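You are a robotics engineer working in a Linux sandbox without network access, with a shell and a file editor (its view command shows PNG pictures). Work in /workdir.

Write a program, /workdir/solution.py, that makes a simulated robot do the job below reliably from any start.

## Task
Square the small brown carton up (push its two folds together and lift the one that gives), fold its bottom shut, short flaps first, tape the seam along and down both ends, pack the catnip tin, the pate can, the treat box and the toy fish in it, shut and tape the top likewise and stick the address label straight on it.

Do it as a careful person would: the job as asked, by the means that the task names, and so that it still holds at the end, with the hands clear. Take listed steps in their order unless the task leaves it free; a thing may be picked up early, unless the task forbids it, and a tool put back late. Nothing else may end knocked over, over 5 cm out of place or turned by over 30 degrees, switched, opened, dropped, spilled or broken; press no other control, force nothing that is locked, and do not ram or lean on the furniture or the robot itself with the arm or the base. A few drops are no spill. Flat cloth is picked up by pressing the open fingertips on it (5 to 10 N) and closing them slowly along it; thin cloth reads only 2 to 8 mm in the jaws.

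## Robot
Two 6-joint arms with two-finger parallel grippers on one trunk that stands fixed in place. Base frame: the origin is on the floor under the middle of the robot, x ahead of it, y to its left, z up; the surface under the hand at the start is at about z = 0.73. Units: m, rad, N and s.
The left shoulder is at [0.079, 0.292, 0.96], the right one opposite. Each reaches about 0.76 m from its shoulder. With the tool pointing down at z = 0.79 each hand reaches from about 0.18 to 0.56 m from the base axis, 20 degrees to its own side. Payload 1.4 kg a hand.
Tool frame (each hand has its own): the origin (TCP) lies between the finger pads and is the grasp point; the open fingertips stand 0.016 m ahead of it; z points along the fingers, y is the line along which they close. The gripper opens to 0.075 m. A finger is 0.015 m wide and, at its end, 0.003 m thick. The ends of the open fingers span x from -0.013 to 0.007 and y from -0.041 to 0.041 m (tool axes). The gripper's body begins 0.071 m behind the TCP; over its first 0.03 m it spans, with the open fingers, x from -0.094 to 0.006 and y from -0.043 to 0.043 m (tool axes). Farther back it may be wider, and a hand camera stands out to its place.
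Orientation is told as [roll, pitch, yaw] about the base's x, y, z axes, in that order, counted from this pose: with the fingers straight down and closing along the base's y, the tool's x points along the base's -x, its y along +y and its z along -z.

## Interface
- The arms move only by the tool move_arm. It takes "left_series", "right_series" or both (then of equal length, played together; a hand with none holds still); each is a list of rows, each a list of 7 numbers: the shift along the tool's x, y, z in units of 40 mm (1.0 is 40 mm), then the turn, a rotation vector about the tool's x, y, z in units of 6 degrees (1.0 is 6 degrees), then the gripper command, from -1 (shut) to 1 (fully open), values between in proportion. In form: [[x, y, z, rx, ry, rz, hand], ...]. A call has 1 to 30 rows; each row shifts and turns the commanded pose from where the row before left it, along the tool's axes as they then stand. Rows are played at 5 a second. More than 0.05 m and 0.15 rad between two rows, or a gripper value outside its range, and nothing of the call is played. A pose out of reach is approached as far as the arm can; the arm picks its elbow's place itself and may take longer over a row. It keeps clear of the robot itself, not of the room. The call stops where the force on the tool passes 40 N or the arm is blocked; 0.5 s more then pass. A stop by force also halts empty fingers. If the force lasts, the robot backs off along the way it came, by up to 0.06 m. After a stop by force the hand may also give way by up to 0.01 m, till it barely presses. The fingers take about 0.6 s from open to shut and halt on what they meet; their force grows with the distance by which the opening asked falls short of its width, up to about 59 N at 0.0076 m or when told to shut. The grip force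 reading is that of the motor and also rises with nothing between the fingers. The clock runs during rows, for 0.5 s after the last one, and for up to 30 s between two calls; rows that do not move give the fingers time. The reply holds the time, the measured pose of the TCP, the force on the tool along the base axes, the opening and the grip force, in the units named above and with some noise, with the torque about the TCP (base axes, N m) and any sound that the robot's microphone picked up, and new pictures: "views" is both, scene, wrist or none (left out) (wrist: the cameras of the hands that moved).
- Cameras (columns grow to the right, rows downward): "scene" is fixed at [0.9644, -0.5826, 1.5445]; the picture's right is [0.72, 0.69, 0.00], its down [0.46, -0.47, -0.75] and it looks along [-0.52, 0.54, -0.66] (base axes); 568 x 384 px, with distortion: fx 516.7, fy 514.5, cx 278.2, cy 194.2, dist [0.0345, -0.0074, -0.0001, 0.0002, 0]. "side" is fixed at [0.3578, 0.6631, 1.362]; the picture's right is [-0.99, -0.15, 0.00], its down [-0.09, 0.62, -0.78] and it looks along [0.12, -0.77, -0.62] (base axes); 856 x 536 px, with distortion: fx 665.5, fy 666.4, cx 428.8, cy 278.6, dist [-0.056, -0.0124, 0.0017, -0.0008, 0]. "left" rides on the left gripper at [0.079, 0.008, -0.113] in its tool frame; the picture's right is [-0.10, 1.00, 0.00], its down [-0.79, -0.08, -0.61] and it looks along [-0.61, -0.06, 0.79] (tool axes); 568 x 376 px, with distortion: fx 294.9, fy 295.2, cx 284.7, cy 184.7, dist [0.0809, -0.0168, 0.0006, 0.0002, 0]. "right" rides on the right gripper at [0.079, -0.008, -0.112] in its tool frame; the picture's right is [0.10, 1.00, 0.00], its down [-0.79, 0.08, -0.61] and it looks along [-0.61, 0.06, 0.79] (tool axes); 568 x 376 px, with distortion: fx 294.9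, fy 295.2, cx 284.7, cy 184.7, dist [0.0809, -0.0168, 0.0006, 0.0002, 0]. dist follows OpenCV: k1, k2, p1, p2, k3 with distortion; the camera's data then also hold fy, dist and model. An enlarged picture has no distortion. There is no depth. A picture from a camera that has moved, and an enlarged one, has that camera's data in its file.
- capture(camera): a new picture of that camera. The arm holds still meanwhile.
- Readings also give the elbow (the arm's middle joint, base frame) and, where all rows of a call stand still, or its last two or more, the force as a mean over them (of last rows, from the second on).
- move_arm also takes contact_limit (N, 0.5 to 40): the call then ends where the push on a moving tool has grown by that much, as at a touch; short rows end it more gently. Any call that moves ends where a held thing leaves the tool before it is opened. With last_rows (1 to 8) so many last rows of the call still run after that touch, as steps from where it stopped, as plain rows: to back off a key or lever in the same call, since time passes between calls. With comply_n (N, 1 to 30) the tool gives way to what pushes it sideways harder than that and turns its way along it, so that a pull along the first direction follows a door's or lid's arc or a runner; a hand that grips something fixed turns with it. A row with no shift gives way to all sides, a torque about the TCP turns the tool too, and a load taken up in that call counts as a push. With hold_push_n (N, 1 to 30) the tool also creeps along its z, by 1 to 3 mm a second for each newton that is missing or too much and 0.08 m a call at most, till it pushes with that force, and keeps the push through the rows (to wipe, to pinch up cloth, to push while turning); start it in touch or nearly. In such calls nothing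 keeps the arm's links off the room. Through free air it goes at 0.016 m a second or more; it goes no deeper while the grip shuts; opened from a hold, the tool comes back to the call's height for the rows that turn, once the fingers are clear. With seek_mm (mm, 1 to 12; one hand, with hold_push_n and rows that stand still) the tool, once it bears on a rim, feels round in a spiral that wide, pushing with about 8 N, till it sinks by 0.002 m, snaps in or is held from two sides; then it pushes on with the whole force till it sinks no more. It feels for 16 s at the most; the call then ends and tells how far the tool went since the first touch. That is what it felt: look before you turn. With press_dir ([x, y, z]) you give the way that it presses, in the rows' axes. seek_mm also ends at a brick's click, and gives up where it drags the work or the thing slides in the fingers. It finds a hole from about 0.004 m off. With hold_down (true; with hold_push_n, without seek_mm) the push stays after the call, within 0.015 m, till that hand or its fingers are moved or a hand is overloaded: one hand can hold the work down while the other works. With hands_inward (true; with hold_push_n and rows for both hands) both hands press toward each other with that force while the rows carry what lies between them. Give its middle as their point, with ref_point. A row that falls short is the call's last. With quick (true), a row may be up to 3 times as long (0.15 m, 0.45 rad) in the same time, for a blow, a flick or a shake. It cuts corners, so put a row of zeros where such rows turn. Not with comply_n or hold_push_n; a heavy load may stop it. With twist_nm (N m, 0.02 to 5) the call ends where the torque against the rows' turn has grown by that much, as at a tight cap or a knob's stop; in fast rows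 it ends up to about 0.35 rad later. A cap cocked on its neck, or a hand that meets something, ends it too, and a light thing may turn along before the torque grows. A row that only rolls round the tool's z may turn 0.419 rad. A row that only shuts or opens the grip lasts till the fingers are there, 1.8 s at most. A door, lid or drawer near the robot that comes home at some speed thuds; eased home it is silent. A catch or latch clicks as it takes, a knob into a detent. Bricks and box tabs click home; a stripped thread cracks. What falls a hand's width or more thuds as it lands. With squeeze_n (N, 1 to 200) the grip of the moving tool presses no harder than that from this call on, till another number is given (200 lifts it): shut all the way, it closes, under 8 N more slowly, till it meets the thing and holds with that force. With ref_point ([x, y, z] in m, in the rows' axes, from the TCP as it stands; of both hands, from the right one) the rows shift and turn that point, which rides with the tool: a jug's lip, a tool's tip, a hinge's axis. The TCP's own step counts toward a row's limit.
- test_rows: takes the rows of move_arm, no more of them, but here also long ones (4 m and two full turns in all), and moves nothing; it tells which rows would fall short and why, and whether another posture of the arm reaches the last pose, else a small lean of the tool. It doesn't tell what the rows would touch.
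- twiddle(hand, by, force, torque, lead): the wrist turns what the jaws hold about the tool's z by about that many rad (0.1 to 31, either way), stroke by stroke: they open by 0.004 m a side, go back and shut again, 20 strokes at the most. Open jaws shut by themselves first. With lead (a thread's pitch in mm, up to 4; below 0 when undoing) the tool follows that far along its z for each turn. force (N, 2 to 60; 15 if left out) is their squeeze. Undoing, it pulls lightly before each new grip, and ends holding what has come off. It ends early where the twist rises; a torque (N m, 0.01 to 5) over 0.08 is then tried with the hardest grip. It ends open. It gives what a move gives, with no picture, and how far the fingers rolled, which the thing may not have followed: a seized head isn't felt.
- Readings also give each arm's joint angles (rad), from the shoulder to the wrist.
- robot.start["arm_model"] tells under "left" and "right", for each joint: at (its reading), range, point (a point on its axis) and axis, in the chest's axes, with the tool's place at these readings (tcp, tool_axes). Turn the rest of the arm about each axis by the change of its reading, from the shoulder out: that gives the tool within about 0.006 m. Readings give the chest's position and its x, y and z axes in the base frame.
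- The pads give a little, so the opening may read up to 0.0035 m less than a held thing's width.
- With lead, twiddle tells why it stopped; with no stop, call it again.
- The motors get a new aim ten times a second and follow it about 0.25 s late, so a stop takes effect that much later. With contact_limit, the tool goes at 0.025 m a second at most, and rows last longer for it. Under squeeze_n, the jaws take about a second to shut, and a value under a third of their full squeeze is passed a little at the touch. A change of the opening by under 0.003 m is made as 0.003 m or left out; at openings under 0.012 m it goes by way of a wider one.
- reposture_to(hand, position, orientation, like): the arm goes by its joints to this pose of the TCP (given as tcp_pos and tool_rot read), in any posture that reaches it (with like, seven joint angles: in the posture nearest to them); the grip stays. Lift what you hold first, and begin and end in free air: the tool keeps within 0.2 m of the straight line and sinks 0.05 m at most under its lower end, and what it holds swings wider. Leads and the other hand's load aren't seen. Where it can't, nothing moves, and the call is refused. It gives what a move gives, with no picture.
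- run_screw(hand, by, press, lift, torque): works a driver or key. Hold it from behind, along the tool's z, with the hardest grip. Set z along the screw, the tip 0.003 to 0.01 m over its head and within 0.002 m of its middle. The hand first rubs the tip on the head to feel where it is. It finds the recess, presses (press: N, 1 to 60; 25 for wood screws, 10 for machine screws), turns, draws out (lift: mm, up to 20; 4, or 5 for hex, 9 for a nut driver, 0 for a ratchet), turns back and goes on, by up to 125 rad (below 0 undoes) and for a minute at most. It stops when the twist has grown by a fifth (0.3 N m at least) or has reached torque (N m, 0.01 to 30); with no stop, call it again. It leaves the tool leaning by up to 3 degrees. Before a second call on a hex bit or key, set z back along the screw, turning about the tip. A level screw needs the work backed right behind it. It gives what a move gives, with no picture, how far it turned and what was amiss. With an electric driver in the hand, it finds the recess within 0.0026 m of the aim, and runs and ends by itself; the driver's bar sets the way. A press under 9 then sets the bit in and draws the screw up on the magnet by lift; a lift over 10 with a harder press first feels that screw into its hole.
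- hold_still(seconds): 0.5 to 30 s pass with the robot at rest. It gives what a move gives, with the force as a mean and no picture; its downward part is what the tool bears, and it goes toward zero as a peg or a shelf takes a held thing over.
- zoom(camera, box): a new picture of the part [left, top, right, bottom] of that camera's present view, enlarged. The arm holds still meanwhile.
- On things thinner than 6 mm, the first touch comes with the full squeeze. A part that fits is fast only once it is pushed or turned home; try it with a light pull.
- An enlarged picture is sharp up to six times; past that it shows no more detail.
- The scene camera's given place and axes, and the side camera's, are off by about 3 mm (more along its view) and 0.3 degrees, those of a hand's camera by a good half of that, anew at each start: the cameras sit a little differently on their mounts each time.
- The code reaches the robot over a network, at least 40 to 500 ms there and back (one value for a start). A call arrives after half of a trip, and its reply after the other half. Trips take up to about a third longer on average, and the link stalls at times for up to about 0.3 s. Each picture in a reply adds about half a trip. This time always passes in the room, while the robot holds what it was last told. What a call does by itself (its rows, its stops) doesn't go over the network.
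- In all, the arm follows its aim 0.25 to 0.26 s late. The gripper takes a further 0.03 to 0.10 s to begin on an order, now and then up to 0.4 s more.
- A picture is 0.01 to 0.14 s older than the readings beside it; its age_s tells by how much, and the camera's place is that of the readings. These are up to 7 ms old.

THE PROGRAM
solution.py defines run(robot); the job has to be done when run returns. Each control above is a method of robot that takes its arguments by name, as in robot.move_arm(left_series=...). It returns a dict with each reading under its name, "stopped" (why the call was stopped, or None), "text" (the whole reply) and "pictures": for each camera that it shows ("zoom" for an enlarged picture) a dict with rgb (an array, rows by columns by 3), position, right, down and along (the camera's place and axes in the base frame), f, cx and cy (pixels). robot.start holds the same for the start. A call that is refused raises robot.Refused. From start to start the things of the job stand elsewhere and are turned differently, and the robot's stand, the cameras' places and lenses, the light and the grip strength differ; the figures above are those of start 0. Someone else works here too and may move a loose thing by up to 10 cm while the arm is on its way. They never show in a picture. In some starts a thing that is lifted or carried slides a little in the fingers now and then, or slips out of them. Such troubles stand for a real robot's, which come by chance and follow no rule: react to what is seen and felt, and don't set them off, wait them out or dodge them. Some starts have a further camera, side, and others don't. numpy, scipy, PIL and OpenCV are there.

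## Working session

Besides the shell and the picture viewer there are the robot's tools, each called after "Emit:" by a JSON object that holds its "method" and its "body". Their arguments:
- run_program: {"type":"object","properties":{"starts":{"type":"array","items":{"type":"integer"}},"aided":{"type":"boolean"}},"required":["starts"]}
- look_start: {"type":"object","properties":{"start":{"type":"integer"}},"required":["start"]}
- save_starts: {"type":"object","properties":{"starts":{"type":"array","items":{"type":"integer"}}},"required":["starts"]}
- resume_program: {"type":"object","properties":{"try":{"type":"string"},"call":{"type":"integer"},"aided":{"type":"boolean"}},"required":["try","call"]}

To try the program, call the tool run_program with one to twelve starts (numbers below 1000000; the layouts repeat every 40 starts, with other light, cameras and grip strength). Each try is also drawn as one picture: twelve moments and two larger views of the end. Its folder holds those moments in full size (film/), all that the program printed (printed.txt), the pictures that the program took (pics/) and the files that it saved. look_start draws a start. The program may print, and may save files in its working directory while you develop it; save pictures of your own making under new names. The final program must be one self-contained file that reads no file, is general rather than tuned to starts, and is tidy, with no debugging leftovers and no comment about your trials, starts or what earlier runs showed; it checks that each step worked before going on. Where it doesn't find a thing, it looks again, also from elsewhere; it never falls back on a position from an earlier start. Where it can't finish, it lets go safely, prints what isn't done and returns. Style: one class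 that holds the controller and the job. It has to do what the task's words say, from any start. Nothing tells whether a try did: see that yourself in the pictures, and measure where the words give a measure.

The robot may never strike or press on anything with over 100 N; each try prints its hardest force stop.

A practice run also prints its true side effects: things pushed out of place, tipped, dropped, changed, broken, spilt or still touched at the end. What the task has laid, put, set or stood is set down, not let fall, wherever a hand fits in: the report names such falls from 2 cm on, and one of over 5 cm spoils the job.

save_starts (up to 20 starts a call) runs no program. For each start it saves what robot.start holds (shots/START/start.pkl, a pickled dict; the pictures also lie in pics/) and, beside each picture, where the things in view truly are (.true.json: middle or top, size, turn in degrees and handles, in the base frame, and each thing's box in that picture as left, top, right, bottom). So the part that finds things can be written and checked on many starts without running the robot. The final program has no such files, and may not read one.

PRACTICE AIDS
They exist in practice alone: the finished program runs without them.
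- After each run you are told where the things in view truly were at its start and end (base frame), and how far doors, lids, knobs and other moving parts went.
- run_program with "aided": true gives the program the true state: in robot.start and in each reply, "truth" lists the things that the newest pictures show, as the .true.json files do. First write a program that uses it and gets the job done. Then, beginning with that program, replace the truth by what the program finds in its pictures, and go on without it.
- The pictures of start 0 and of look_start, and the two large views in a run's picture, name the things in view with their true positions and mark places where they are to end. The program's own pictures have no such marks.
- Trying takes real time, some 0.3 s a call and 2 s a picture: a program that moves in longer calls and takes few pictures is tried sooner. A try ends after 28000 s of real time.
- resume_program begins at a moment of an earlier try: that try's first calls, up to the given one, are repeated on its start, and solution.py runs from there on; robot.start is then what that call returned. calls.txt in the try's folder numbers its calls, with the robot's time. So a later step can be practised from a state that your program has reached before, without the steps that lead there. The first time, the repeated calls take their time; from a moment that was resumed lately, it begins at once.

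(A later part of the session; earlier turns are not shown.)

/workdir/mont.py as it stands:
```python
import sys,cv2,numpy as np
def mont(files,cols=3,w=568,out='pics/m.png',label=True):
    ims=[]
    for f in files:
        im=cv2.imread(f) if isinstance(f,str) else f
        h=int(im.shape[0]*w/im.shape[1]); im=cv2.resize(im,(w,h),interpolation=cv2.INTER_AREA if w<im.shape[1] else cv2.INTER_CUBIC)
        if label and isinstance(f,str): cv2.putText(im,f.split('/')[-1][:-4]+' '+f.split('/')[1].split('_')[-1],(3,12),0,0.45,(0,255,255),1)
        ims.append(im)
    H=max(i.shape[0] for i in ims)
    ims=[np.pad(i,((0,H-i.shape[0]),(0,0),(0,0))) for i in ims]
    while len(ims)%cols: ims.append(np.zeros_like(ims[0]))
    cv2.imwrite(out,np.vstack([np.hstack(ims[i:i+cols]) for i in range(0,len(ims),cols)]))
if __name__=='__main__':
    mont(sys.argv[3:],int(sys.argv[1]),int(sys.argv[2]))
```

```bash
cd /workdir && cat src/00_head.py src/25_matching.py
```

```text
"""Erect, tape, pack, close and label a small carton with two soft arms.

All places are in a frame fixed to the grid of the cutting mat; it is square to the base frame and
within a few millimetres of it. The grid also calibrates the arms and the cameras.
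"""
import contextlib
import itertools
import re

import cv2
import numpy as np
from numpy.linalg import norm
from scipy.optimize import least_squares, nnls
from scipy.spatial.distance import cdist
from scipy.spatial.transform import Rotation

LEFT, RIGHT = HANDS = ("left", "right")
SIGN = {LEFT: 1.0, RIGHT: -1.0}
OTHER = {LEFT: RIGHT, RIGHT: LEFT}
X, Y, Z = np.eye(3)
DOWN = np.diag([-1.0, 1.0, -1.0])

# Arm. The joints are azimuth, shoulder, elbow, wrist pitch, wrist yaw and roll.
UPPER_ARM, FOREARM, FOREARM_BEND, WRIST = 0.264, 0.25224, 0.24017, 0.074
WRIST_TO_TCP = np.array([0.0439, 0.0, 0.1663])
JOINT_LOW = np.array([-2.5, -1.53, 0.38, -1.5, -1.53, -2.05])
JOINT_HIGH = np.array([2.5, 2.05, 3.05, 1.53, 1.53, 2.05])
JOINT_REACH = np.array([0.5, 0.5, 0.4, 0.27, 0.2, 0.12])
MIRROR = {LEFT: np.ones(6), RIGHT: np.array([-1.0, 1, 1, 1, -1, -1])}
PARKED = np.array([0.32, -0.21, 1.32, 1.33, -0.89, -1.84])  # out of the way, with the camera on the work
EASY_MARGIN, EASY_GAP = 0.2, 0.02
STIFFNESS = np.array([80.0, 80.0, 80.0, 10.0, 10.0, 10.0])
FRICTION = np.array([0.0058, 0.005, 0.0025, 0.0095, 0.012, 0.011])  # rad of lag with no load
FRICTION_PER_NM = np.array([0.002, 0.0019, 0.0023, 0.006, 0.005, 0.005])
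SAG = np.array([0.0, -0.0006, 0.0, -0.003, -0.0045, 0.0])
BACKLASH = np.array([0.0031, 0.0015, 0.0012, 0.0013, 0.0008, 0.0012])
FLEX = np.array([0.0007, 0.0007, 0.0006, 0.008, 0.01, 0.01])
TWIST_LIMIT = 0.15  # the readings follow the arm's base error only up to this change of a joint
TIP, FULL_OPENING = 0.016, 0.075
LINK_RADIUS, LINK_BERTH = 0.042, 0.03
FINGER_BALLS = 0.001 * np.array([
    (-1, 1, 12, 4), (-3, 1, 1, 7), (-2, 4, -18, 8), (-13, 4, -20, 8), (-5, 9, -42, 11), (-26, 8, -47, 11),
    (-7, 19, -66, 14), (-45, 19, -67, 13), (-82, 18, -69, 11)])
BODY_BALLS = 0.001 * np.array([
    (-3, 43, -79, 13), (-3, -43, -79, 13), (-85, 43, -79, 13), (-85, -43, -79, 13), (-8, 0, -83, 15),
    (-80, 0, -92, 19), (-44, 35, -81, 13), (-44, -35, -81, 13),
    (-44, 0, -105, 33), (-44, 0, -138, 32), (-44, 0, -170, 33), (25, 5, -118, 9), (58, 7, -123, 9), (92, 9, -130, 18)])
HAND_BALLS, LINK_BALLS = 2 * len(FINGER_BALLS) + len(BODY_BALLS), 10
STAND = [((0, 0, 0.78), (0.16, 0.45, 0.085)), ((-0.04, 0, 1.2), (0.03, 0.03, 0.35)),  # boxes: middle and half size
         ((0.056, 0.3, 0.9), (0.05, 0.05, 0.13)), ((0.056, -0.3, 0.9), (0.05, 0.05, 0.13))]
SURVEY = np.array([  # postures of the left arm for looking over the bench; the right arm mirrors them
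    (-0.5, 0.7, 1.0, 1.4, 0.3, -0.4), (-0.3, 0.9, 0.6, 1.3, -0.5, -0.4), (-0.1, 0.0, 2.3, 0.3, -0.5, 0.5),
    (-0.2, -0.1, 2.4, 0.2, -0.2, 0.3), (-0.1, 0.5, 1.8, 0.1, -0.7, -0.8), (-0.1, 0.7, 1.4, 1.3, -1.1, -1.6),
    (0.3, 0.7, 1.5, 1.3, -1.0, -1.3), (0.2, 0.7, 1.3, 1.4, -0.4, -1.4), (-0.5, 0.9, 0.9, 1.4, 0.5, 1.5),
    (-0.4, 0.8, 0.9, 1.3, 0.2, 1.8), (-0.7, 0.2, 2.2, 0.6, 0.8, 1.6), (-0.7, 0.0, 2.5, 0.0, 0.5, 1.8)])
LOOKING_RANGE = (-1.0, -0.5, 0.6, 0.2, -1.2, -1.85), (1.0, 1.0, 2.6, 1.35, 1.2, 1.85)

# Bench.
MAT, GRID = 0.732, 0.05
WORK_CENTRE = np.array([0.45, 0.0, 0.85])

# Carton.
CARTON = "carton"
LENGTH, WIDTH, BOARD, FLAP, SLOT = 0.21, 0.15, 0.0035, 0.076, 0.002
LONG_HINGE, SHORT_HINGE = 0.0507, 0.047
FLAT, HALF_OPEN, SQUARE, CREASED = 0.035, 0.55, np.pi / 2, 1.6
LONG, SHORT = 0, 1
UPRIGHT, UPTURNED, ON_LONG_WALL, ON_SHORT_WALL = STANCES = range(4)
SPRING_BACK, SETTING = 0.59, 6  # a crease keeps this part of the angle at which it is held for so many seconds
FLAP_SQUEEZE = 25
FOLD_OPENING = {LEFT: 0.0, RIGHT: 0.0093}
FOLD_FORCE = (0.21, 0.35, 0.52, 0.79, 1.05, 1.31, 1.57, 1.83), (18, 15, 12, 9, 7, 6, 5, 4)  # by the walls' angle
# Where the arms like to have the carton for each step: a spot, and headings of its length.
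SQUARING_PLACE = (0.44, 0.03), (-1.57, -1.37, -1.77, -2.0)
CREASING_PLACE = (0.4, 0.0), (1.57, 1.37, 1.77)
TAPING_PLACE = (0.4, 0.05), (0.4, 0.55, 0.28)
PACKING_PLACE = (0.41, -0.02), (-0.9, -0.75, -1.05, -0.55)

# Goods, each in a frame at the middle of its foot with x along its length.
TIN, CAN, BOX, FISH = "catnip tin", "pate can", "treat box", "toy fish"
SIZE = {TIN: (0.048, 0.048, 0.036), CAN: (0.053, 0.053, 0.03), BOX: (0.075, 0.045, 0.032), FISH: (0.074, 0.034, 0.022)}
# Their places along and across the carton leave the short flaps room to be creased. Then come the way that each
# slides up to its neighbour, and the tool's tilt.
STOWAGE = {FISH: (0.053, -0.031, 0, 0.3), BOX: (-0.016, -0.031, 0.013, 0.15),
           TIN: (-0.025, 0.032, 0.003, 0.15), CAN: (0.028, 0.032, -0.011, 0.15)}
PACKING_LEAN, SPREADING = 0.22, (-0.25, -0.55, -0.85, -1.1)
ROUND = TIN, CAN
SOFT_SQUEEZE, HOVER = 10, 0.06

# Tape gun, in a frame at the middle of its handle with x toward the roller and z along the roll's axis.
GUN = "tape gun"
ROLL, ROLLER, ROLLER_RADIUS = np.array([0.13, 0.027, 0]), np.array([0.234, -0.033, 0]), 0.012
GUN_BALANCE, GUN_HEIGHT = np.array([0.108, 0.015, 0]), 0.029
GUN_GRIPS = [(False, tilt) for tilt in (0.3, 0.15, 0.45, 0, -0.2)] + [(True, tilt) for tilt in (0, -0.3, 0.3)]
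GUN_BALLS = 0.001 * np.array([(-45, 0, 0, 17), (-15, 0, 0, 17), (110, 7, 0, 34), (150, 7, 0, 34), (110, 47, 0, 34),
                              (150, 47, 0, 34), (195, -5, 0, 28), (232, -25, 14, 20), (232, -25, -14, 20)])

# The seam's frame lies on the middle of the closed end. The roller's way is counted from there.
SEAM = np.array([[1, 0, 0, 0], [0, 1, 0, 0], [0, 0, 1, LONG_HINGE + BOARD / 2], [0, 0, 0, 1]])
SEAM_END = LENGTH / 2 + BOARD
HANDOVER, CORNER, TAPE_RUN = -0.05, SEAM_END + ROLLER_RADIUS * SQUARE / 2, 0.177
ROUND_CORNER = np.array([-0.03, -0.02, -0.008, 0.008, 0.02, 0.028, 0.04])  # stations, and the roller's forces there
ROLLER_PRESS, ROLLER_DRIVE = (5.5, 4.5, 1, 0.3, 2.5, 5.5, 5.5), (0, 0, 0.5, 1.5, 1.5, 1, 0.5)

LABEL, FEEDER, CARD = "address label", "label feeder", "instruction card"
WEIGHT = {TIN: 0.3, CAN: 0.8, BOX: 0.4, FISH: 0.1, GUN: 4.0, LABEL: 0.0}
LABEL_ASIDE, LABEL_DRAW, LABEL_HOLDS = 0.03, 0.045, ((0.043, 0), (0.015, 0), (-0.012, 0))
HELD_BALLS = {GUN: GUN_BALLS, LABEL: np.array([(x, y, -0.01 - x / 3, 0.02) for x in (0, 0.04) for y in (-0.02, 0.02)])}
GRIPPED = {GUN: 0.022, LABEL: 0.0, **{name: size[1] for name, size in SIZE.items()}}
PARTS = {  # boxes that cover a thing: middle and half size
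    **{name: [((0, 0, size[2] / 2), np.divide(size, 2))] for name, size in SIZE.items()},
    GUN: [((0.005, 0, 0), (0.065, 0.011, 0.015)), (ROLL, (0.053, 0.053, 0.029)),
          ((0.218, -0.015, 0), (0.033, 0.03, 0.029))],
    LABEL: [((0, 0, 0), (0.057, 0.038, 0.001))],
    FEEDER: [((0, 0, 0.037), (0.059, 0.06, 0.037))],
    CARD: [((0.015 + 0.03 * step, 0, 0.03 + 0.06 * step), (0.015, 0.21, 0.03)) for step in range(5)]}
FEEDER_HEIGHT = 0.075
ON_FEEDER = np.array([[1, 0, 0, -0.025], [0, 1, 0, 0], [0, 0, 1, FEEDER_HEIGHT], [0, 0, 0, 1]])

# Pictures. A colour's shades are ranges of hue and saturation and a least value, once the mat has its usual tint.
DIRECTIONS, MAT_TINT = 12, np.array([0.72, 1.0, 0.885])
GLIMPSED, RECOGNISED, CERTAIN = 0.38, 0.46, 0.61
COLOURS = {"board": [((15, 70), (0.15, 0.9), 0)], "tape": [((18, 45), (0.52, 1), 0)], "red": [((-15, 15), (0.4, 1), 0)],
           "orange": [((12, 29), (0.72, 1), 0), ((12, 31), (0.53, 1), 140), ((12, 45), (0.58, 1), 215)],
           "cyan": [((173, 200), (0.4, 1), 0)], "purple": [((205, 340), (0.1, 1), 0)],
           "green": [((55, 142), (0.12, 1), 0)], "steel": [((0, 360), (0, 0.2), 60)],
           "white": [((0, 360), (0, 0.2), 130)], "slate": [((0, 360), (0, 0.22), 0)]}


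# ---------------------------------------------------------------- finding things in pictures
# A thing's looks are flat convex faces: corners, colour, and how much each side counts as an edge.

def oval(x, y, z, half_length, half_width, count=12):
    angles = np.arange(count) * 2 * np.pi / count
    return np.array([vec(x, y, z) + (half_length, half_width, 0) * heading(angle) for angle in angles])


def oblong(x, y, z, half_length, half_width):
    return vec(x, y, z) + np.array([(1, 1, 0), (-1, 1, 0), (-1, -1, 0), (1, -1, 0)]) * (half_length, half_width, 0)


def prism(top, height, colour, top_colour):
    foot = top - height * Z
    sides = [(np.array([top[i], foot[i], foot[i - 1], top[i - 1]]), colour, (0.5 * (len(top) == 4), 0.7, 0, 0))
             for i in range(len(top))]
    return [(top, top_colour, 1)] + sides


def looks_of(name):
    if name == FISH:
        tail = np.array([(-0.016, 0, 0.014), (-0.036, 0.014, 0.014), (-0.036, -0.014, 0.014)])
        return [(oval(0.0095, 0, 0.011, 0.028, 0.018), "cyan", 1), (tail, "cyan", 1)]
    if name in SIZE:
        length, width, height = SIZE[name]
        top = (oblong if name == BOX else oval)(0, 0, height, length / 2, width / 2)
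        side, end = {TIN: ("green", "steel"), CAN: ("purple", "steel"), BOX: ("orange", "orange")}[name]
        return [*prism(top, height, side, end), (top - height * Z, end, 0)]
    if name == GUN:
        return [*prism(oblong(0.007, 0, 0.015, 0.063, 0.01), 0.03, "red", "red"),
                *prism(oval(0.128, 0.027, 0.025, 0.054, 0.054, 20), 0.046, "tape", "tape"),
                (oval(0.128, 0.027, 0.0265, 0.038, 0.038, 20), "red", 1)]
    if name == LABEL:
        return [(oblong(0, 0, 0, 0.057, 0.038), "white", 1)]
    if name == FEEDER:
        return prism(oblong(0, 0, 0.073, 0.057, 0.059), 0.073, "slate", "slate") + posed(ON_FEEDER, looks_of(LABEL))
    card = np.array([(0, 0.21, 0), (0, -0.21, 0), (0.135, -0.21, 0.27), (0.135, 0.21, 0.27)])
    return [(card, "white", (1, 0.5, 0, 0.5))]


def carton_looks(K, shear, flaps):
    faces = []
    for (T, half), angle in zip(carton_panels(K, shear, flaps), [None] * 4 + list(flaps.flat)):
        corners = apply(T, oblong(0, 0, 0, half[0] + 0.001, half[2])[:, (0, 2, 1)])
        corners = np.roll(corners, 2 * (len(faces) >= 8), axis=0)
        weights = (0, 0.5, 0, 0.5) if angle is None else (angle != SQUARE, 0.6, min(abs(angle), 1), 0.6)
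        faces.append((corners, "board", weights))
    return faces


def posed(T, faces):
    return [(apply(T, corners), *rest) for corners, *rest in faces]


def radius_of(faces):
    corners = np.vstack([face[0] for face in faces])
    return np.sqrt(2 * np.mean(corners[:, :2] ** 2))


def in_view(picture, points):
    height, width = picture["hidden"].shape
    u, v = project(picture, points).astype(int).T
    return ~picture["hidden"][np.clip(v, 0, height - 1), np.clip(u, 0, width - 1)]


def hidden_by(picture, bodies):
    """Mask of the picture's rim and of the pixels behind these convex groups of balls."""
    mask, camera = np.ones(picture["rgb"].shape[:2], np.uint8), picture["pose"]
    mask[2:-2, 2:-2] = 0
    ring = oval(0, 0, 0, 1, 1, 8) @ camera[:3, :3].T
    for balls in bodies:
        points = (balls[:, None, :3] + (balls[:, None, 3:] + 0.003) * ring).reshape(-1, 3)
        points = points[(points - camera[:3, 3]) @ camera[:3, 2] > 0.01]
        if len(points):
            cv2.fillConvexPoly(mask, cv2.convexHull(project(picture, points).astype(np.int32)), 1)
    return mask > 0


def edge_distances(rgb):
    """For each direction, the distance from every pixel to the nearest edge that runs that way."""
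    tone = cv2.GaussianBlur(np.log(rgb.astype(np.float32) + 25), (0, 0), 1.0)
    gx, gy = (cv2.Sobel(tone, cv2.CV_32F, *order) * 125 for order in ((1, 0), (0, 1)))
    edges = cv2.Canny(gx.astype(np.int16), gy.astype(np.int16), 22, 40, L2gradient=True) > 0
    sine, cosine = (cv2.GaussianBlur(term.sum(2), (0, 0), 1.0) for term in (2 * gx * gy, gx * gx - gy * gy))
    runs = np.arctan2(sine, cosine) / 2 + SQUARE
    return [cv2.distanceTransform(np.uint8(~edges | (abs(wrap(runs - way, np.pi)) > 0.25)), cv2.DIST_L2, 3)
            for way in np.arange(DIRECTIONS) * np.pi / DIRECTIONS]


def evidence(picture):
    """Layers of a picture: edge distances in quarter pixels, then how well each colour fits. Unseen pixels hold 255."""
    def fits(hues, saturations, least):
        in_hue = abs(wrap(hue - sum(hues) / 2, 360)) <= np.ptp(hues) / 2
        return in_hue & (saturations[0] <= saturation) & (saturation <= saturations[1]) & (value >= least)

    if "layers" not in picture:
        balanced = cv2.GaussianBlur(picture["rgb"] * picture["tint"], (0, 0), 0.8)
        hue, saturation, value = cv2.split(cv2.cvtColor(balanced, cv2.COLOR_RGB2HSV))
        glare = 110 * (picture["rgb"].max(2) > 248)
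        colours = [np.max([glare] + [250 * fits(*shade) for shade in shades], axis=0) for shades in COLOURS.values()]
        layers = np.uint8([np.minimum(4 * distance, 250) for distance in edge_distances(picture["rgb"])]
                          + [cv2.GaussianBlur(np.float32(colour), (0, 0), 1) for colour in colours])
        layers[:, picture["hidden"]] = 255
        picture["layers"] = layers
    return picture["layers"]


def brownness(picture, points):
    """How much less blue than red the picture is at these points; not a number where they are not seen."""
    pixels = np.float32(project(picture, points))[None]
    red, _, blue = cv2.remap(cv2.blur(picture["rgb"], (3, 3)), pixels, None, cv2.INTER_LINEAR)[0].T + 5.0
    return np.where(in_view(picture, points), np.log(red / blue), np.nan)


def covered(eye, points, faces):
    """Which points have one of the faces between them and the eye."""
    hidden, sights = np.zeros(len(points), bool), points - eye
    for corners, *_ in faces:
        sides = np.cross(corners - eye, np.roll(corners, -1, 0) - eye)
        normal = unit(sides.sum(0))
        depth = normal @ (corners[0] - eye)
        hidden |= (sights @ sides.T * depth > 0).all(1) & (sights @ normal * np.sign(depth) > abs(depth) + 0.001)
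    return hidden


def probes(faces, spacing):
    """Pieces of the faces' sides: middle, run, weight as an edge, the middle of the face and its colour's layer."""
    sides = np.array([np.r_[a, b - a, weight, corners.mean(0), DIRECTIONS + list(COLOURS).index(colour)]
                      for corners, colour, weights in faces
                      for a, b, weight in zip(corners, np.roll(corners, -1, 0), np.resize(weights, len(corners)))])
    counts = np.ceil(norm(sides[:, 3:6], axis=1) / spacing).astype(int)
    sides[:, 3:6] /= counts[:, None]
    pieces = np.repeat(sides, counts, axis=0)
    steps = np.concatenate([np.arange(count) + 0.5 for count in counts])
    runs = pieces[:, 3:6]
    return pieces[:, :3] + steps[:, None] * runs, runs, pieces[:, 6], pieces[:, 7:10], pieces[:, 10].astype(int)


def tally(pictures, faces, motions, blur, screens=()):
    """For each motion of the faces: the length of their edges that the pictures bear out, and that is in view;
    then likewise the area that has the right colour. Edges may be off by about `blur`.

    A small part always counts as seen and wrong, so that a mere glimpse is not trusted.
    """
    points, runs, weights, middles, colours = probes(faces, max(0.008, 4 * blur))
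    inner = middles + (points - middles) * np.resize((0.85, 0.4, 0.68), len(points))[:, None]
    doubt = 0, weights @ norm(runs, axis=1), 0, norm(np.cross(points - middles, runs), axis=1).sum() / 3
    counts, each = np.outer(doubt, [0.06] * len(motions)), motions[:, :3].transpose(0, 2, 1)

    def read(picture, layer, pixels):
        layers = evidence(picture)
        u, v = (np.clip(pixels[..., i] + 0.5, 0, layers.shape[2 - i] - 1).astype(int) for i in (0, 1))
        return layers[layer, v, u]

    def pixels_of(picture, points):
        return project(picture, points @ each[:, :3] + each[:, 3:])

    for picture in pictures:
        eye = picture["pose"][:3, 3]
        on_edge, on_face = ~covered(eye, np.vstack([points, inner]), [*faces, *screens]).reshape(2, -1)
        on_edge &= weights > 0
        sights = (points - eye) / norm(points - eye, axis=1)[:, None]
        lengths = (weights * norm(np.cross(sights, runs), axis=1))[on_edge]
        areas = abs(np.cross(points - middles, runs) * sights).sum(1)[on_face] / 2
        pixels = pixels_of(picture, points[on_edge])
        ways = pixels_of(picture, (points + runs / 10)[on_edge]) - pixels
        directions = np.round(np.arctan2(ways[..., 1], ways[..., 0]) * DIRECTIONS / np.pi).astype(int)
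        gaps = read(picture, directions % DIRECTIONS, pixels)
        fits = read(picture, colours[on_face], pixels_of(picture, inner[on_face]))
        slack = 4 * np.hypot(1.2, blur * picture["f"] / norm(points.mean(0) - eye))
        counts += [(gaps < 255) / (1 + (gaps / slack) ** 2) @ lengths, (gaps < 255) @ lengths,
                   (fits < 255) * fits / 250 @ areas, (fits < 255) @ areas]
    return counts


def align(pictures, faces, T, reach, turn, step, screens, taken=()):
    """The best score, from 0 to 1, and pose of faces that may be slid and turned in the x-y plane of their frame T."""
    radius = radius_of(faces)
    shifts, turns = (np.linspace(-span, span, 1 + 2 * int(np.ceil(span / size)))
                     for span, size in ((reach, step), (turn, step / radius)))
    offsets = np.array(list(itertools.product(shifts, shifts, turns)))
    poses = np.tile(np.eye(4), (len(offsets), 1, 1))
    poses[:, :2, 3], poses[:, :3, :3] = offsets[:, :2], Rotation.from_rotvec(offsets[:, 2:] * Z).as_matrix()
    motions = T @ poses @ inverse(T)
    found, length, fitting, area = tally(pictures, posed(T, faces), motions, 0.6 * step + 0.0003, screens)
    scores = (found / length) ** 0.6 * (fitting / area) ** 0.4
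    for spot in taken:
        scores *= norm(apply(T, poses[:, :3, 3]) - spot, axis=1) > 0.03
    return scores.max(), T @ poses[np.argmax(scores)]


def best_views(pictures, faces, count):
    """The pictures that show most of the faces, from nearest by."""
    points = probes(faces, 0.05)[0]

    def worth(picture):
        sight = points.mean(0) - picture["pose"][:3, 3]
        return in_view(picture, points).mean() ** 3 * (0.3 - unit(sight)[2]) / (0.3 + norm(sight))

    return sorted(pictures, key=worth)[-count:] if len(pictures) > count else pictures


def locate(pictures, faces, guesses, reach, turn, screens=(), taken=()):
    """The best score and pose of a thing within this reach and turn of a guess, off the spots that are taken."""
    fits, radius = [(0, T) for T in guesses], radius_of(faces)
    for step, kept in zip(np.geomspace(min(reach / 3, max(0.01, radius / 6)), 0.0006, 4), (len(fits), 8, 3, 1)):
        fits = [align(best_views(pictures, posed(T, faces), 4), faces, T, reach, turn, step, screens, taken)
                for _, T in sorted(fits, key=lambda fit: -fit[0])[:kept]]
        reach, turn = step, min(turn, step / radius)
    return fits[0]


def stance_pose(stance, shear, flaps):
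    """The carton's pose over a point of the mat as it rests on either end, on a long wall or on a short one."""
    R = (np.eye(3), rot(np.pi * X), rot(SQUARE * X), rot(SQUARE * X) @ rot(-shear * Z))[stance]
    return pose(-box_corners(carton_panels(pose(R=R), shear, flaps))[..., 2].min() * Z, R)


def fit_carton(pictures, guesses, reach, turn, stance, shear, expected, screens):
    """The score, pose, shear and flap angles of the carton, which should have about this shear and these angles."""
    def looks(shear, flaps):
        return carton_looks(stance_pose(stance, shear, expected), shear, flaps)

    def merit(index, angle):
        faces = looks(shear, np.where(np.arange(8).reshape(2, 4) == index, angle, flaps))
        found, length, fitting, area = tally(pictures, posed(T, faces), np.eye(4)[None], 0.002, screens)[:, 0]
        return found - 0.45 * length + 15 * (fitting - area) - 0.15 * min(abs(angle - expected[0, index]), 0.4)

    flaps = expected.copy()
    _, T = locate(pictures, looks(shear, flaps), guesses, reach, turn, screens)
    pictures = best_views(pictures, posed(T, looks(shear, flaps)), 4)
    for step in (0.15, 0.05, 0.02):
        shears = shear + step * np.arange(-2, 3) if shear > 0.2 and expected.max() < 1.5 else [shear]
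        fits = [(*align(pictures, looks(angle, flaps), T, 0.16 * step, step / 2, 0.04 * step, screens), angle)
                for angle in np.maximum(shears, FLAT)]
        _, T, shear = max(fits, key=lambda fit: fit[0])
        for index in (3, 1, 2, 0) if stance == UPRIGHT and expected[0].min() < 1.5 else ():
            angles = np.arange(-0.8, 1.9, 0.06) if step > 0.02 else flaps[0, index] + step * np.arange(-5, 6)
            flaps[0, index] = max(angles, key=lambda angle: merit(index, angle))
    score, T = align(pictures, looks(shear, flaps), T, 0.002, 0.01, 0.0006, screens)
    return score, T @ stance_pose(stance, shear, expected), shear, flaps
```

```bash
cd /workdir && cat src/20_pictures.py src/60_looking.py; cat w/g6.py; cat w/c1.py; cat w/pd.py; ls runs | tail -60
```

```text
# ---------------------------------------------------------------- pictures

def stated_pose(picture):
    axes = np.stack([picture["right"], picture["down"], picture["along"]], 1)
    return pose(picture["position"], Rotation.from_matrix(axes).as_matrix())


def rays(picture, pixels):
    """Rays through pixels, in the camera's axes."""
    lens = np.array([[picture["f"], 0, picture["cx"]], [0, picture.get("fy", picture["f"]), picture["cy"]],
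                     [0, 0, 1]])
    xy = cv2.undistortPoints(np.asarray(pixels, float).reshape(-1, 1, 2), lens,
                             np.asarray(picture.get("dist", np.zeros(5)), float)).reshape(-1, 2)
    return np.c_[xy, np.ones(len(xy))]


def project(picture, points):
    """Pixels of points; those behind or far beside the camera fall outside the picture."""
    p = apply(inverse(picture["pose"]), points)
    depth = np.maximum(p[..., 2], 1e-4)
    x, y = p[..., 0] / depth, p[..., 1] / depth
    k1, k2, p1, p2 = picture.get("dist", np.zeros(5))[:4]
    x, y = np.clip(x, -4, 4), np.clip(y, -4, 4)
    r2 = np.minimum(x * x + y * y, 2.0)
    gain = 1 + k1 * r2 + k2 * r2 * r2
    u = x * gain + 2 * p1 * x * y + p2 * (r2 + 2 * x * x)
    v = y * gain + 2 * p2 * x * y + p1 * (r2 + 2 * y * y)
    return np.stack([picture["f"] * u + picture["cx"], picture.get("fy", picture["f"]) * v + picture["cy"]], -1)


def mat_mask(rgb):
    hue, sat, val = cv2.split(cv2.cvtColor(cv2.GaussianBlur(rgb, (0, 0), 1.2), cv2.COLOR_RGB2HSV))
    return ((hue > 52) & (hue < 90) & (sat > 30) & (sat < 190) & (val > 25)).astype(np.uint8)


def grid_ridges(picture):
    """Rays to points on the mat's lines, and the normal of the plane through each bit of line."""
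    mask = cv2.morphologyEx(mat_mask(picture["rgb"]), cv2.MORPH_CLOSE, np.ones((3, 3)))
    mask = cv2.erode(mask, np.ones((9, 9)), borderValue=0) > 0
    if mask.sum() < 500:
        return None
    grey = cv2.GaussianBlur(np.log(picture["rgb"].astype(np.float32).sum(2) + 20), (0, 0), 1.3)
    gx, gy = (cv2.Sobel(grey, cv2.CV_32F, *order) / 8 for order in ((1, 0), (0, 1)))
    xx, yy, xy = (cv2.Sobel(grey, cv2.CV_32F, *order) / 4 for order in ((2, 0), (0, 2), (1, 1)))
    a, b, c = (cv2.GaussianBlur(term * mask, (0, 0), 3.5)
               for term in (xx * xx + xy * xy, xy * (xx + yy), yy * yy + xy * xy))
    angle = np.arctan2(2 * b, a - c) / 2
    nx, ny = np.cos(angle), np.sin(angle)
    curve = xx * nx * nx + 2 * xy * nx * ny + yy * ny * ny
    step = -(gx * nx + gy * ny) / np.minimum(curve, -1e-6)
    noise = np.median(np.abs(xx + yy - curve)[mask])
    on = mask & (curve < -max(4 * noise, 0.002)) & (abs(step) < 0.55) & (np.hypot(2 * b, a - c) > (a + c) / 2)
    if on.sum() < 150:
        return None
    pixels = np.argwhere(on)[:, ::-1] + np.c_[nx[on], ny[on]] * step[on][:, None]
    to_points = rays(picture, pixels)
    normals = np.cross(to_points, rays(picture, pixels + np.c_[-ny[on], nx[on]]))
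    return to_points, normals / norm(normals, axis=1)[:, None]


def pose_on_grid(picture, guess, pivot):
    """Camera pose that puts the mat's lines on multiples of GRID, and its information matrix.

    The guess may be turned some degrees about `pivot`; the nearest grid cell is taken.
    """
    ridges = grid_ridges(picture)
    if ridges is None:
        return None
    to_points, normals = ridges
    R, each = guess[:3, :3], np.arange(len(normals))
    for scale in (0.15, 0.1, 0.07, 0.05, 0.04, 0.03, 0.03):
        n = normals @ R.T
        runs = np.argmin(abs(n[:, :2]), 1)
        error, slope = n[each, runs], np.cross(n, np.eye(3)[runs])
        weight = (abs(n[each, 1 - runs]) > 0.3) / (1 + (error / scale) ** 2) ** 2
        R = rot(np.linalg.solve(slope.T @ (slope * weight[:, None]) + np.eye(3) / 2, -slope.T @ (weight * error))) @ R
    steep = -(to_points @ R.T)[:, 2] / norm(to_points, axis=1)
    keep = (abs(error) < 0.12) & (steep > 0.35)
    to_points, axis, steep, each = to_points[keep], 1 - runs[keep], steep[keep], np.arange(keep.sum())
    if min((axis == 0).sum(), (axis == 1).sum()) < 50:
        return None
    eye = pivot + R @ guess[:3, :3].T @ (guess[:3, 3] - pivot)
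    d = to_points @ R.T
    heights = eye[2] - MAT + np.arange(-0.03, 0.03, 0.001)
    waves = np.exp(2j * np.pi / GRID * (eye[axis] - heights[:, None] * d[each, axis] / d[:, 2])) * steep ** 2
    phases = np.array([waves[:, axis == a].sum(1) for a in (0, 1)])
    best = np.argmax(abs(phases).sum(0))
    eye = np.r_[eye[:2] - np.angle(phases[:, best]) * GRID / (2 * np.pi), MAT + heights[best]]
    for scale in (6, 4, 3, 2, 1.5, 1, 0.7, 0.7, 0.7):
        d, height = to_points @ R.T, eye[2] - MAT
        aside = np.round((eye[axis] - height * d[each, axis] / d[:, 2]) / GRID) * GRID - eye[axis]
        n = (np.eye(3)[axis] * height + np.outer(aside, Z)) / np.hypot(height, aside)[:, None]
        gain = picture["f"] / norm((n @ R)[:, :2], axis=1)
        error = (n * d).sum(1) * gain
        slope = np.c_[np.cross(d, n), -n * d[:, 2:] / height] * gain[:, None]
        weight = 1 / (1 + (error / scale) ** 2) ** 2
        information = slope.T @ (slope * weight[:, None]) + np.eye(6)
        step = np.linalg.solve(information, -slope.T @ (weight * error))
        R, eye = rot(step[:3]) @ R, eye + step[3:]
    return (pose(eye, R), information) if np.mean(abs(error) < 1) > 0.75 else None

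    # ------------------------------------------------------------ looking and calibrating

    def look(self, hand):
        """A picture of a hand's camera with its true pose and the part that the arms hide."""
        self.stay(hand, views="wrist")
        picture = dict(self.reply["pictures"][hand], pose=self.here(hand) @ self.mount[hand], tint=self.tint[hand])
        own, other = placed(self.here(hand), hand_balls(hand, self.jaws(hand))), self.balls(OTHER[hand])
        fingers, body, limbs = (own[:18:2], own[1:18:2]), own[12:29], np.split(other, (HAND_BALLS, -LINK_BALLS, -2))
        picture["hidden"] = hidden_by(picture, [*fingers, body, *limbs])
        picture["id"] = hand, self.robot.shots[hand]  #dev
        return picture

    def views(self):
        """A picture from each free hand, parked and with its fingers shut."""
        free = [hand for hand in HANDS if hand not in self.carried]
        self.park(*free)
        self.opening.update(dict.fromkeys(free, 0.0))
        return [self.look(hand) for hand in free]

    def look_at(self, middle, radius, screens=(), earlier=()):
        """A picture of a level disc from where a free hand sees it best, and from elsewhere than the earlier ones."""
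        points, boxes = np.vstack([middle, oval(*middle, radius, radius)]), self.boxes()
        free = [hand for hand in HANDS if hand not in self.carried]
        self.opening.update(dict.fromkeys(free, 0.0))
        arms = {hand: [self.balls(OTHER[hand])] for hand in free}

        def rate(least, hand, q):
            T = chain(hand, q * MIRROR[hand])[0]
            camera = T @ self.mount[hand]
            eye = camera[:3, 3]
            worth = (0.3 + unit(eye - middle)[2]) / (0.6 + norm(eye - middle))
            worth *= min([1] + [norm(eye - picture["pose"][:3, 3]) / 0.12 for picture in earlier])
            if worth > least:
                seen = in_view(dict(self.lens[hand], pose=camera), points)
                if worth * seen.mean() ** 2 > least:
                    seen &= ~covered(eye, points, screens)
                worth *= seen.mean() ** 2
            return worth if worth <= least or self.ease(hand, [T], boxes, arms[hand], 0.7) > 0.7 else -np.inf

        postures = np.random.default_rng(len(earlier)).uniform(*LOOKING_RANGE, (3000, 6))
        _, (hand, q) = self.best(rate, free, postures, enough=np.inf)
        self.travel(hand, self.solve(hand, chain(hand, q * MIRROR[hand])[0]))
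        return self.look(hand)

    def calibrate(self):
        """Look over the bench from many postures and fit each arm's errors to the mat's grid."""
        self.opening = {h: 0.0 for h in HANDS}
        sights, pictures = {h: [] for h in HANDS}, {h: [] for h in HANDS}
        for left, right in zip([*SURVEY, PARKED], [*SURVEY[::-1], PARKED]):
            self.turn_joints(left=left, right=right * MIRROR[RIGHT])
            for hand in HANDS:
                self.lens[hand] = picture = self.look(hand)
                pictures[hand].append((self.joints(hand), picture))
                found = left is not PARKED and pose_on_grid(picture, picture["pose"], self.here(hand)[:3, 3])
                if found:
                    sights[hand].append((self.joints(hand), *found))
        require(min(map(len, sights.values())) >= 4, "the mat's grid is not seen well enough to calibrate the arms")
        self.fit_arms(sights)
        for hand in HANDS:
            mat = np.median(np.vstack([p["rgb"][mat_mask(p["rgb"]) > 0] for _, p in pictures[hand]]), axis=0)
            self.tint[hand] = np.float32(MAT_TINT * mat[1] / mat)
        return [dict(picture, pose=true_pose(h, q, self.errors[h]) @ self.mount[h], tint=self.tint[h])
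                for h in HANDS for q, picture in pictures[h]]

    def fit_arms(self, sights):
        slips = [(camera @ inverse(self.mount[h]) - chain(h, q)[0])[:2, 3] for h in HANDS for q, camera, _ in sights[h]]
        self.grid_shift = np.r_[np.angle(np.exp(2j * np.pi / GRID * np.array(slips)).sum(0)) * GRID / (2 * np.pi), 0]
        for hand in HANDS:
            self.errors[hand], self.mount[hand] = fit_arm(hand, sights[hand], self.mount[hand], self.grid_shift)
            self.note("calibration", hand, len(sights[hand]), (self.errors[hand] * 1000).round(), self.grid_shift, np.array([norm(wrap((true_pose(hand, q, self.errors[hand]) - c @ inverse(self.mount[hand]))[:3, 3], GRID)) * 1000 for q, c, _ in sights[hand]]).round(1))  #dev
"""true and false scores of things"""
from w.pd import *
import sys,multiprocessing as mp
def one(run):
    out=[]
    for r in records(run,KINDS):
        s=packer(r)
        for n,T in r.get('truth',{}).items():
            if n==CARTON or r['kind']!='survey' and n!=r['arg'] or NAMES and n.split()[-1] not in NAMES: continue
            if r['kind']=='find' and len(r['pics'])>2: continue
            P=r['pics']; f=looks_of(n); sc=s.screens(n); pts=probes(posed(T,f),.01)[0]
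            vis=max((in_view(p,pts)&~covered(p['pose'][:3,3],pts,sc)).mean() for p in P)
            a,A=locate(P,f,[T@level(.004,-.003,0,.05)],.012,.25*(n not in ROUND),sc); e=apart(A,T)
            taken=[r['truth'].get(o,s.things[o])[:3,3] for o in ROUND if o!=n]+[T[:3,3]]
            yaws=SQUARE*np.arange({TIN:1,CAN:1,BOX:2}.get(n,4)); h=MAT+GUN_HEIGHT*(n==GUN)
            if r['kind']=='see': b,B=locate(P,f,[shifted(T,.05*heading(k)) for k in range(6)],.012,.25*(n not in ROUND),sc,taken)
            else: b,B=locate(P,f,s.tiles(*((vec(s.front+.25,s.side-.35),.55) if r['kind']=='survey' else (T[:3,3],.3)),h,yaws),.05,SQUARE/2*(n not in ROUND),sc,taken)
            out.append((r['kind'],n,a,b,vis,e[0],e[1]*(n not in ROUND),run[9:]+'@%d'%r['n']))
    return out
KINDS=sys.argv[2]; NAMES=sys.argv[3:]
with mp.Pool(2) as P: O=sum(P.map(one,runs(*sys.argv[1].split()),1),[])
for k in sorted({o[:2] for o in O}):
    L=[o for o in O if o[:2]==k]; V=[o for o in L if o[4]>.35]
    print(k[0],k[1].split()[-1],len(V),'true',' '.join('%.2f(%s v%.1f)'%(o[2],o[7],o[4]) for o in sorted(V,key=lambda o:o[2])[:3]),'med %.2f'%np.median([o[2] for o in V]),'| false',' '.join('%.2f(%s)'%(o[3],o[7]) for o in sorted(L,key=lambda o:-o[3])[:2]),'| err %.0f %.0f mm %.0f deg'%(*np.percentile([o[5]*1000 for o in V],(50,100)),np.degrees(max(o[6] for o in V))))
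from w.pd import *
def hsv(p,pts):
    b=cv2.GaussianBlur(p['rgb']*p['tint'],(0,0),.8); H=cv2.cvtColor(b,cv2.COLOR_RGB2HSV); ok=in_view(p,pts)
    if ok.mean()<.6: return None
    u,v=project(p,pts[ok]).astype(int).T; return np.median(H[v,u],0)
top=np.array([(x,y,.032) for x in np.linspace(-.033,.033,8) for y in (-.019,.019)])
T=level(.45,-.266,MAT,np.radians(16)); seen=set()
for r in records('075_start93','survey find'):
    for p in r['pics']:
        if p['id'] in seen: continue
        seen.add(p['id']); a=hsv(p,apply(T,top))
        if a is not None: print(p['id'],'top',a.round(2),'carton',hsv(p,top+(.51,-.03,MAT-.022)),'wood',hsv(p,top+(.5,-.5,MAT-.032)),'down %.2f'%-unit(T[:3,3]-p['pose'][:3,3])[2],(tally([p],posed(T,looks_of(BOX)),np.eye(4)[None],.0007)[:,0].reshape(2,2)@[1,0]/(tally([p],posed(T,looks_of(BOX)),np.eye(4)[None],.0007)[:,0].reshape(2,2)@[0,1])).round(2))
from lib import *
import os
def packer(r):
    s=Packer.__new__(Packer); s.__dict__.update(pickle.loads(pickle.dumps(r['state']))); s.solids={}; s.note=lambda *a:None
    if r['kind']=='survey': s.things=dict(load('runs/%s/ck_1.pkl'%r['run'])['things'])
    for n,T in list(s.things.items()): s.remember(n,T)
    return s
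def runs(*n): return [d.split('/')[-1] for k in n for d in sorted(glob.glob('runs/%s_start*'%k))]
def cases(run,kinds='survey see find carton'):
    for r in records(run,kinds):
        for n,T in r.get('truth',{}).items():
            if r['kind'] in('see','find') and n!=r['arg']: continue
            f=carton_looks(*T) if n==CARTON else posed(T,looks_of(n))
            if n==CARTON and T[0][2,3]>.87: continue
            P=best_views(r['pics'],f,4) if r['kind']!='find' else r['pics'][-1:]
            if r['kind']=='find' and len(r['pics'])>1: continue
            yield r,n,T,f,P
070_start151
070_start44
070_start49
070_start51
070_start57
070_start65
070_start68
070_start81
071_start108
071_start121
071_start146
071_start159
071_start191
071_start46
071_start48
071_start53
071_start75
071_start84
071_start87
071_start97
072_start52
072_start54
072_start56
072_start58
072_start59
072_start62
072_start67
072_start73
072_start82
072_start83
072_start85
072_start90
073_start100
073_start103
073_start141
073_start175
073_start64
073_start69
073_start70
073_start72
073_start74
073_start80
073_start89
073_start91
074_start11
074_start20
074_start34
074_start80
075_start105
075_start120
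075_start76
075_start77
075_start78
075_start86
075_start88
075_start92
075_start93
075_start94
075_start96
075_start98
```

```bash
cd /workdir && ./r w/c1.py; cat lib.py | head -120; cat dev/f1.py; nproc; free -g; df -h /workdir | tail -1
```

```text
('left', 3) top [ 29.56   0.54 217.78] carton [ 33.737   0.399 214.773] wood [ 33.037   0.445 230.016] down 0.30 [0.65 0.64]
('left', 4) top [ 35.55   0.4  232.4 ] carton [ 31.732   0.439 142.427] wood [ 35.687   0.413 250.221] down 0.31 [0.57 0.61]
('left', 6) top [ 43.21   0.36 247.12] carton [ 42.939   0.302 256.851] wood None down 0.66 [0.83 0.55]
('left', 12) top [ 51.21   0.29 255.54] carton [ 33.154   0.407 216.909] wood None down 0.52 [0.71 0.45]
('left', 13) top [ 40.23   0.35 252.4 ] carton [ 34.959   0.37  249.712] wood None down 0.77 [0.73 0.48]
('right', 1) top [ 40.96   0.33 249.28] carton [ 37.25    0.343 239.218] wood None down 0.94 [0.78 0.06]
('right', 2) top [ 42.27   0.31 234.7 ] carton [ 38.266   0.34  226.725] wood None down 0.95 [0.75 0.01]
('right', 3) top [ 39.9    0.36 247.1 ] carton None wood None down 0.93 [0.78 0.13]
('right', 4) top [ 40.23   0.35 230.07] carton None wood None down 0.94 [0.79 0.05]
('right', 5) top [ 42.99   0.1  249.22] carton None wood None down 1.00 [0.79 0.22]
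('right', 9) top [ 34.83   0.47 232.27] carton [ 34.745   0.374 220.605] wood None down 0.72 [0.74 0.06]
('right', 12) top [ 39.14   0.37 255.05] carton [ 33.021   0.43  184.926] wood None down 0.87 [0.79 0.34]
('right', 13) top [ 40.53   0.22 242.98] carton [ 34.982   0.378 234.885] wood None down 0.96 [0.75 0.02]
('right', 15) top [ 36.53   0.22 228.21] carton None wood None down 0.99 [0.78 0.  ]
import glob,pickle,os,sys
exec(''.join(open(f).read() for f in sorted(glob.glob('/workdir/src/*.py'))))
from mont import mont
np.set_printoptions(precision=3,suppress=True,linewidth=220)
Trouble=RuntimeError
def load(f): return pickle.load(open(f,'rb'))
def plane_view(p,origin,u,v,size,res,tick=0.01):
    """picture of the plane origin+a*u+b*v (a right, b up), with tick marks"""
    a=np.arange(size[0],size[1],res); b=np.arange(size[3],size[2],-res)
    P=vec(*origin)+a[None,:,None]*vec(*u)+b[:,None,None]*vec(*v); uv=project(p,P).astype(np.float32)
    im=cv2.remap(p['rgb'][:,:,::-1].copy(),uv[...,0],uv[...,1],cv2.INTER_CUBIC)
    if tick:
        for i in np.arange(np.ceil(size[0]/tick),size[1]/tick):
            for j in np.arange(np.ceil(size[2]/tick),size[3]/tick):
                c=(int(round((i*tick-size[0])/res)),int(round((size[3]-j*tick)/res))); cv2.circle(im,c,1 if (i%5 or j%5) else 3,(255,0,0),-1)
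                if i%5==0 and j%5==0: cv2.putText(im,'%d,%d'%(round(i*tick*1000),round(j*tick*1000)),(c[0]+3,c[1]-3),0,.4,(255,255,255),1)
    return im
def loadpng(f):
    import json
    p=json.load(open(f[:-4]+'.json')); p['rgb']=cv2.imread(f)[:,:,::-1].copy(); p['pose']=stated_pose(p); return p
def records(run,kind=None):
    """perception records of a run with their pictures"""
    d='/workdir/runs/'+run; F={h:sorted(glob.glob(d+'/pics/*_%s.png'%h),key=lambda f:int(f.split('/')[-1].split('_')[0])) for h in HANDS}
    D=[r for r in load(d+'/data.pkl') if kind is None or r['kind'] in kind.split()]
    for r in D:
        r['run']=run
        for p in r['pics']: p['rgb']=cv2.imread(d+'/w_%s_%d.jpg'%p['id'])[:,:,::-1].copy(); p['hidden']=cv2.imdecode(p['hidden'],0)>0
    return D
def drawn(p,sets,at=None,r=90,size=360):
    """crop round `at` with sets of faces drawn"""
    c=project(p,np.vstack([f[0] for f in sets[0]]).mean(0) if at is None else at); k=size/(2*r); M=np.array([[k,0,size/2-k*c[0]],[0,k,size/2-k*c[1]]])
    im=p['rgb'][:,:,::-1].copy(); im[p['hidden']]//=2; im=cv2.warpAffine(im,M,(size,size),flags=cv2.INTER_CUBIC)
    for faces,col in zip(sets,((255,0,255),(0,255,0),(255,255,0))):
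        if not faces: continue
        P=probes(faces,.006)[0]
        for uv in project(p,P[~covered(p['pose'][:3,3],P,faces)]): cv2.circle(im,tuple(np.clip(M@np.r_[uv,1],-9,999).round().astype(int)),0,col,-1)
    return im
def experiment(s):
    import time; t0=time.time()
    s.watch=(); s.step=getattr(s,'step',0)
    while s.step<min(len(s.steps()),LAST):
        f=s.steps()[s.step][1]; n=f.__name__
        if n=='turn_over': s.end='top'; s.carton_seen=not MOCK
        if MOCK: print(n)
        f(); s.step+=1; s.mark('%d'%s.step); s.note('DONE',n,'real %.0f cpu %.0f'%(time.time()-t0,time.process_time()))
    s.watch=('address label','','red tape gun'); s.snap('done',s.things[CARTON][:3,3],.4)
LAST=99
def noisy(name,mean,sd):
    f=getattr(Packer,name)
    def g(s,*a):
        r=f(s,*a)
        if MOCK and NOISE:
            e=NOISE*RNG.normal(mean,sd); K=s.things[CARTON]; M=level(*(K[:2,3]+e[:2]/1000),0,np.radians(e[2]))@pose(-K[:3,3]*(1,1,0))
            for k in [n for n in SIZE if s.is_packed(n)]+[CARTON]: s.remember(k,M@s.things[k])
        return r
    setattr(Dev,name,g)
for a in (('drag_flat',(0,0,0),(9,10,4)),('push_folds',(0,-22,0),(5,7,2)),('tip_up',(-10,0,-2),(6,6,3)),('shift_carton',(0,0,0),(5,5,2)),('slide_carton',(0,0,0),(5,5,2)),('roll_over',(-5,0,0),(5,5,3)),
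          ('fold_pair',(6,0,-1),(4,4,2)),('crease',(5,0,0),(3,3,2)),('spread_pair',(5,0,0),(4,4,2))): noisy(*a)
2
               total        used        free      shared  buff/cache   available
Mem:               3           0           3           0           0           3
Swap:              0           0           0
/dev/vda        252G   12G   71G  14% /
```

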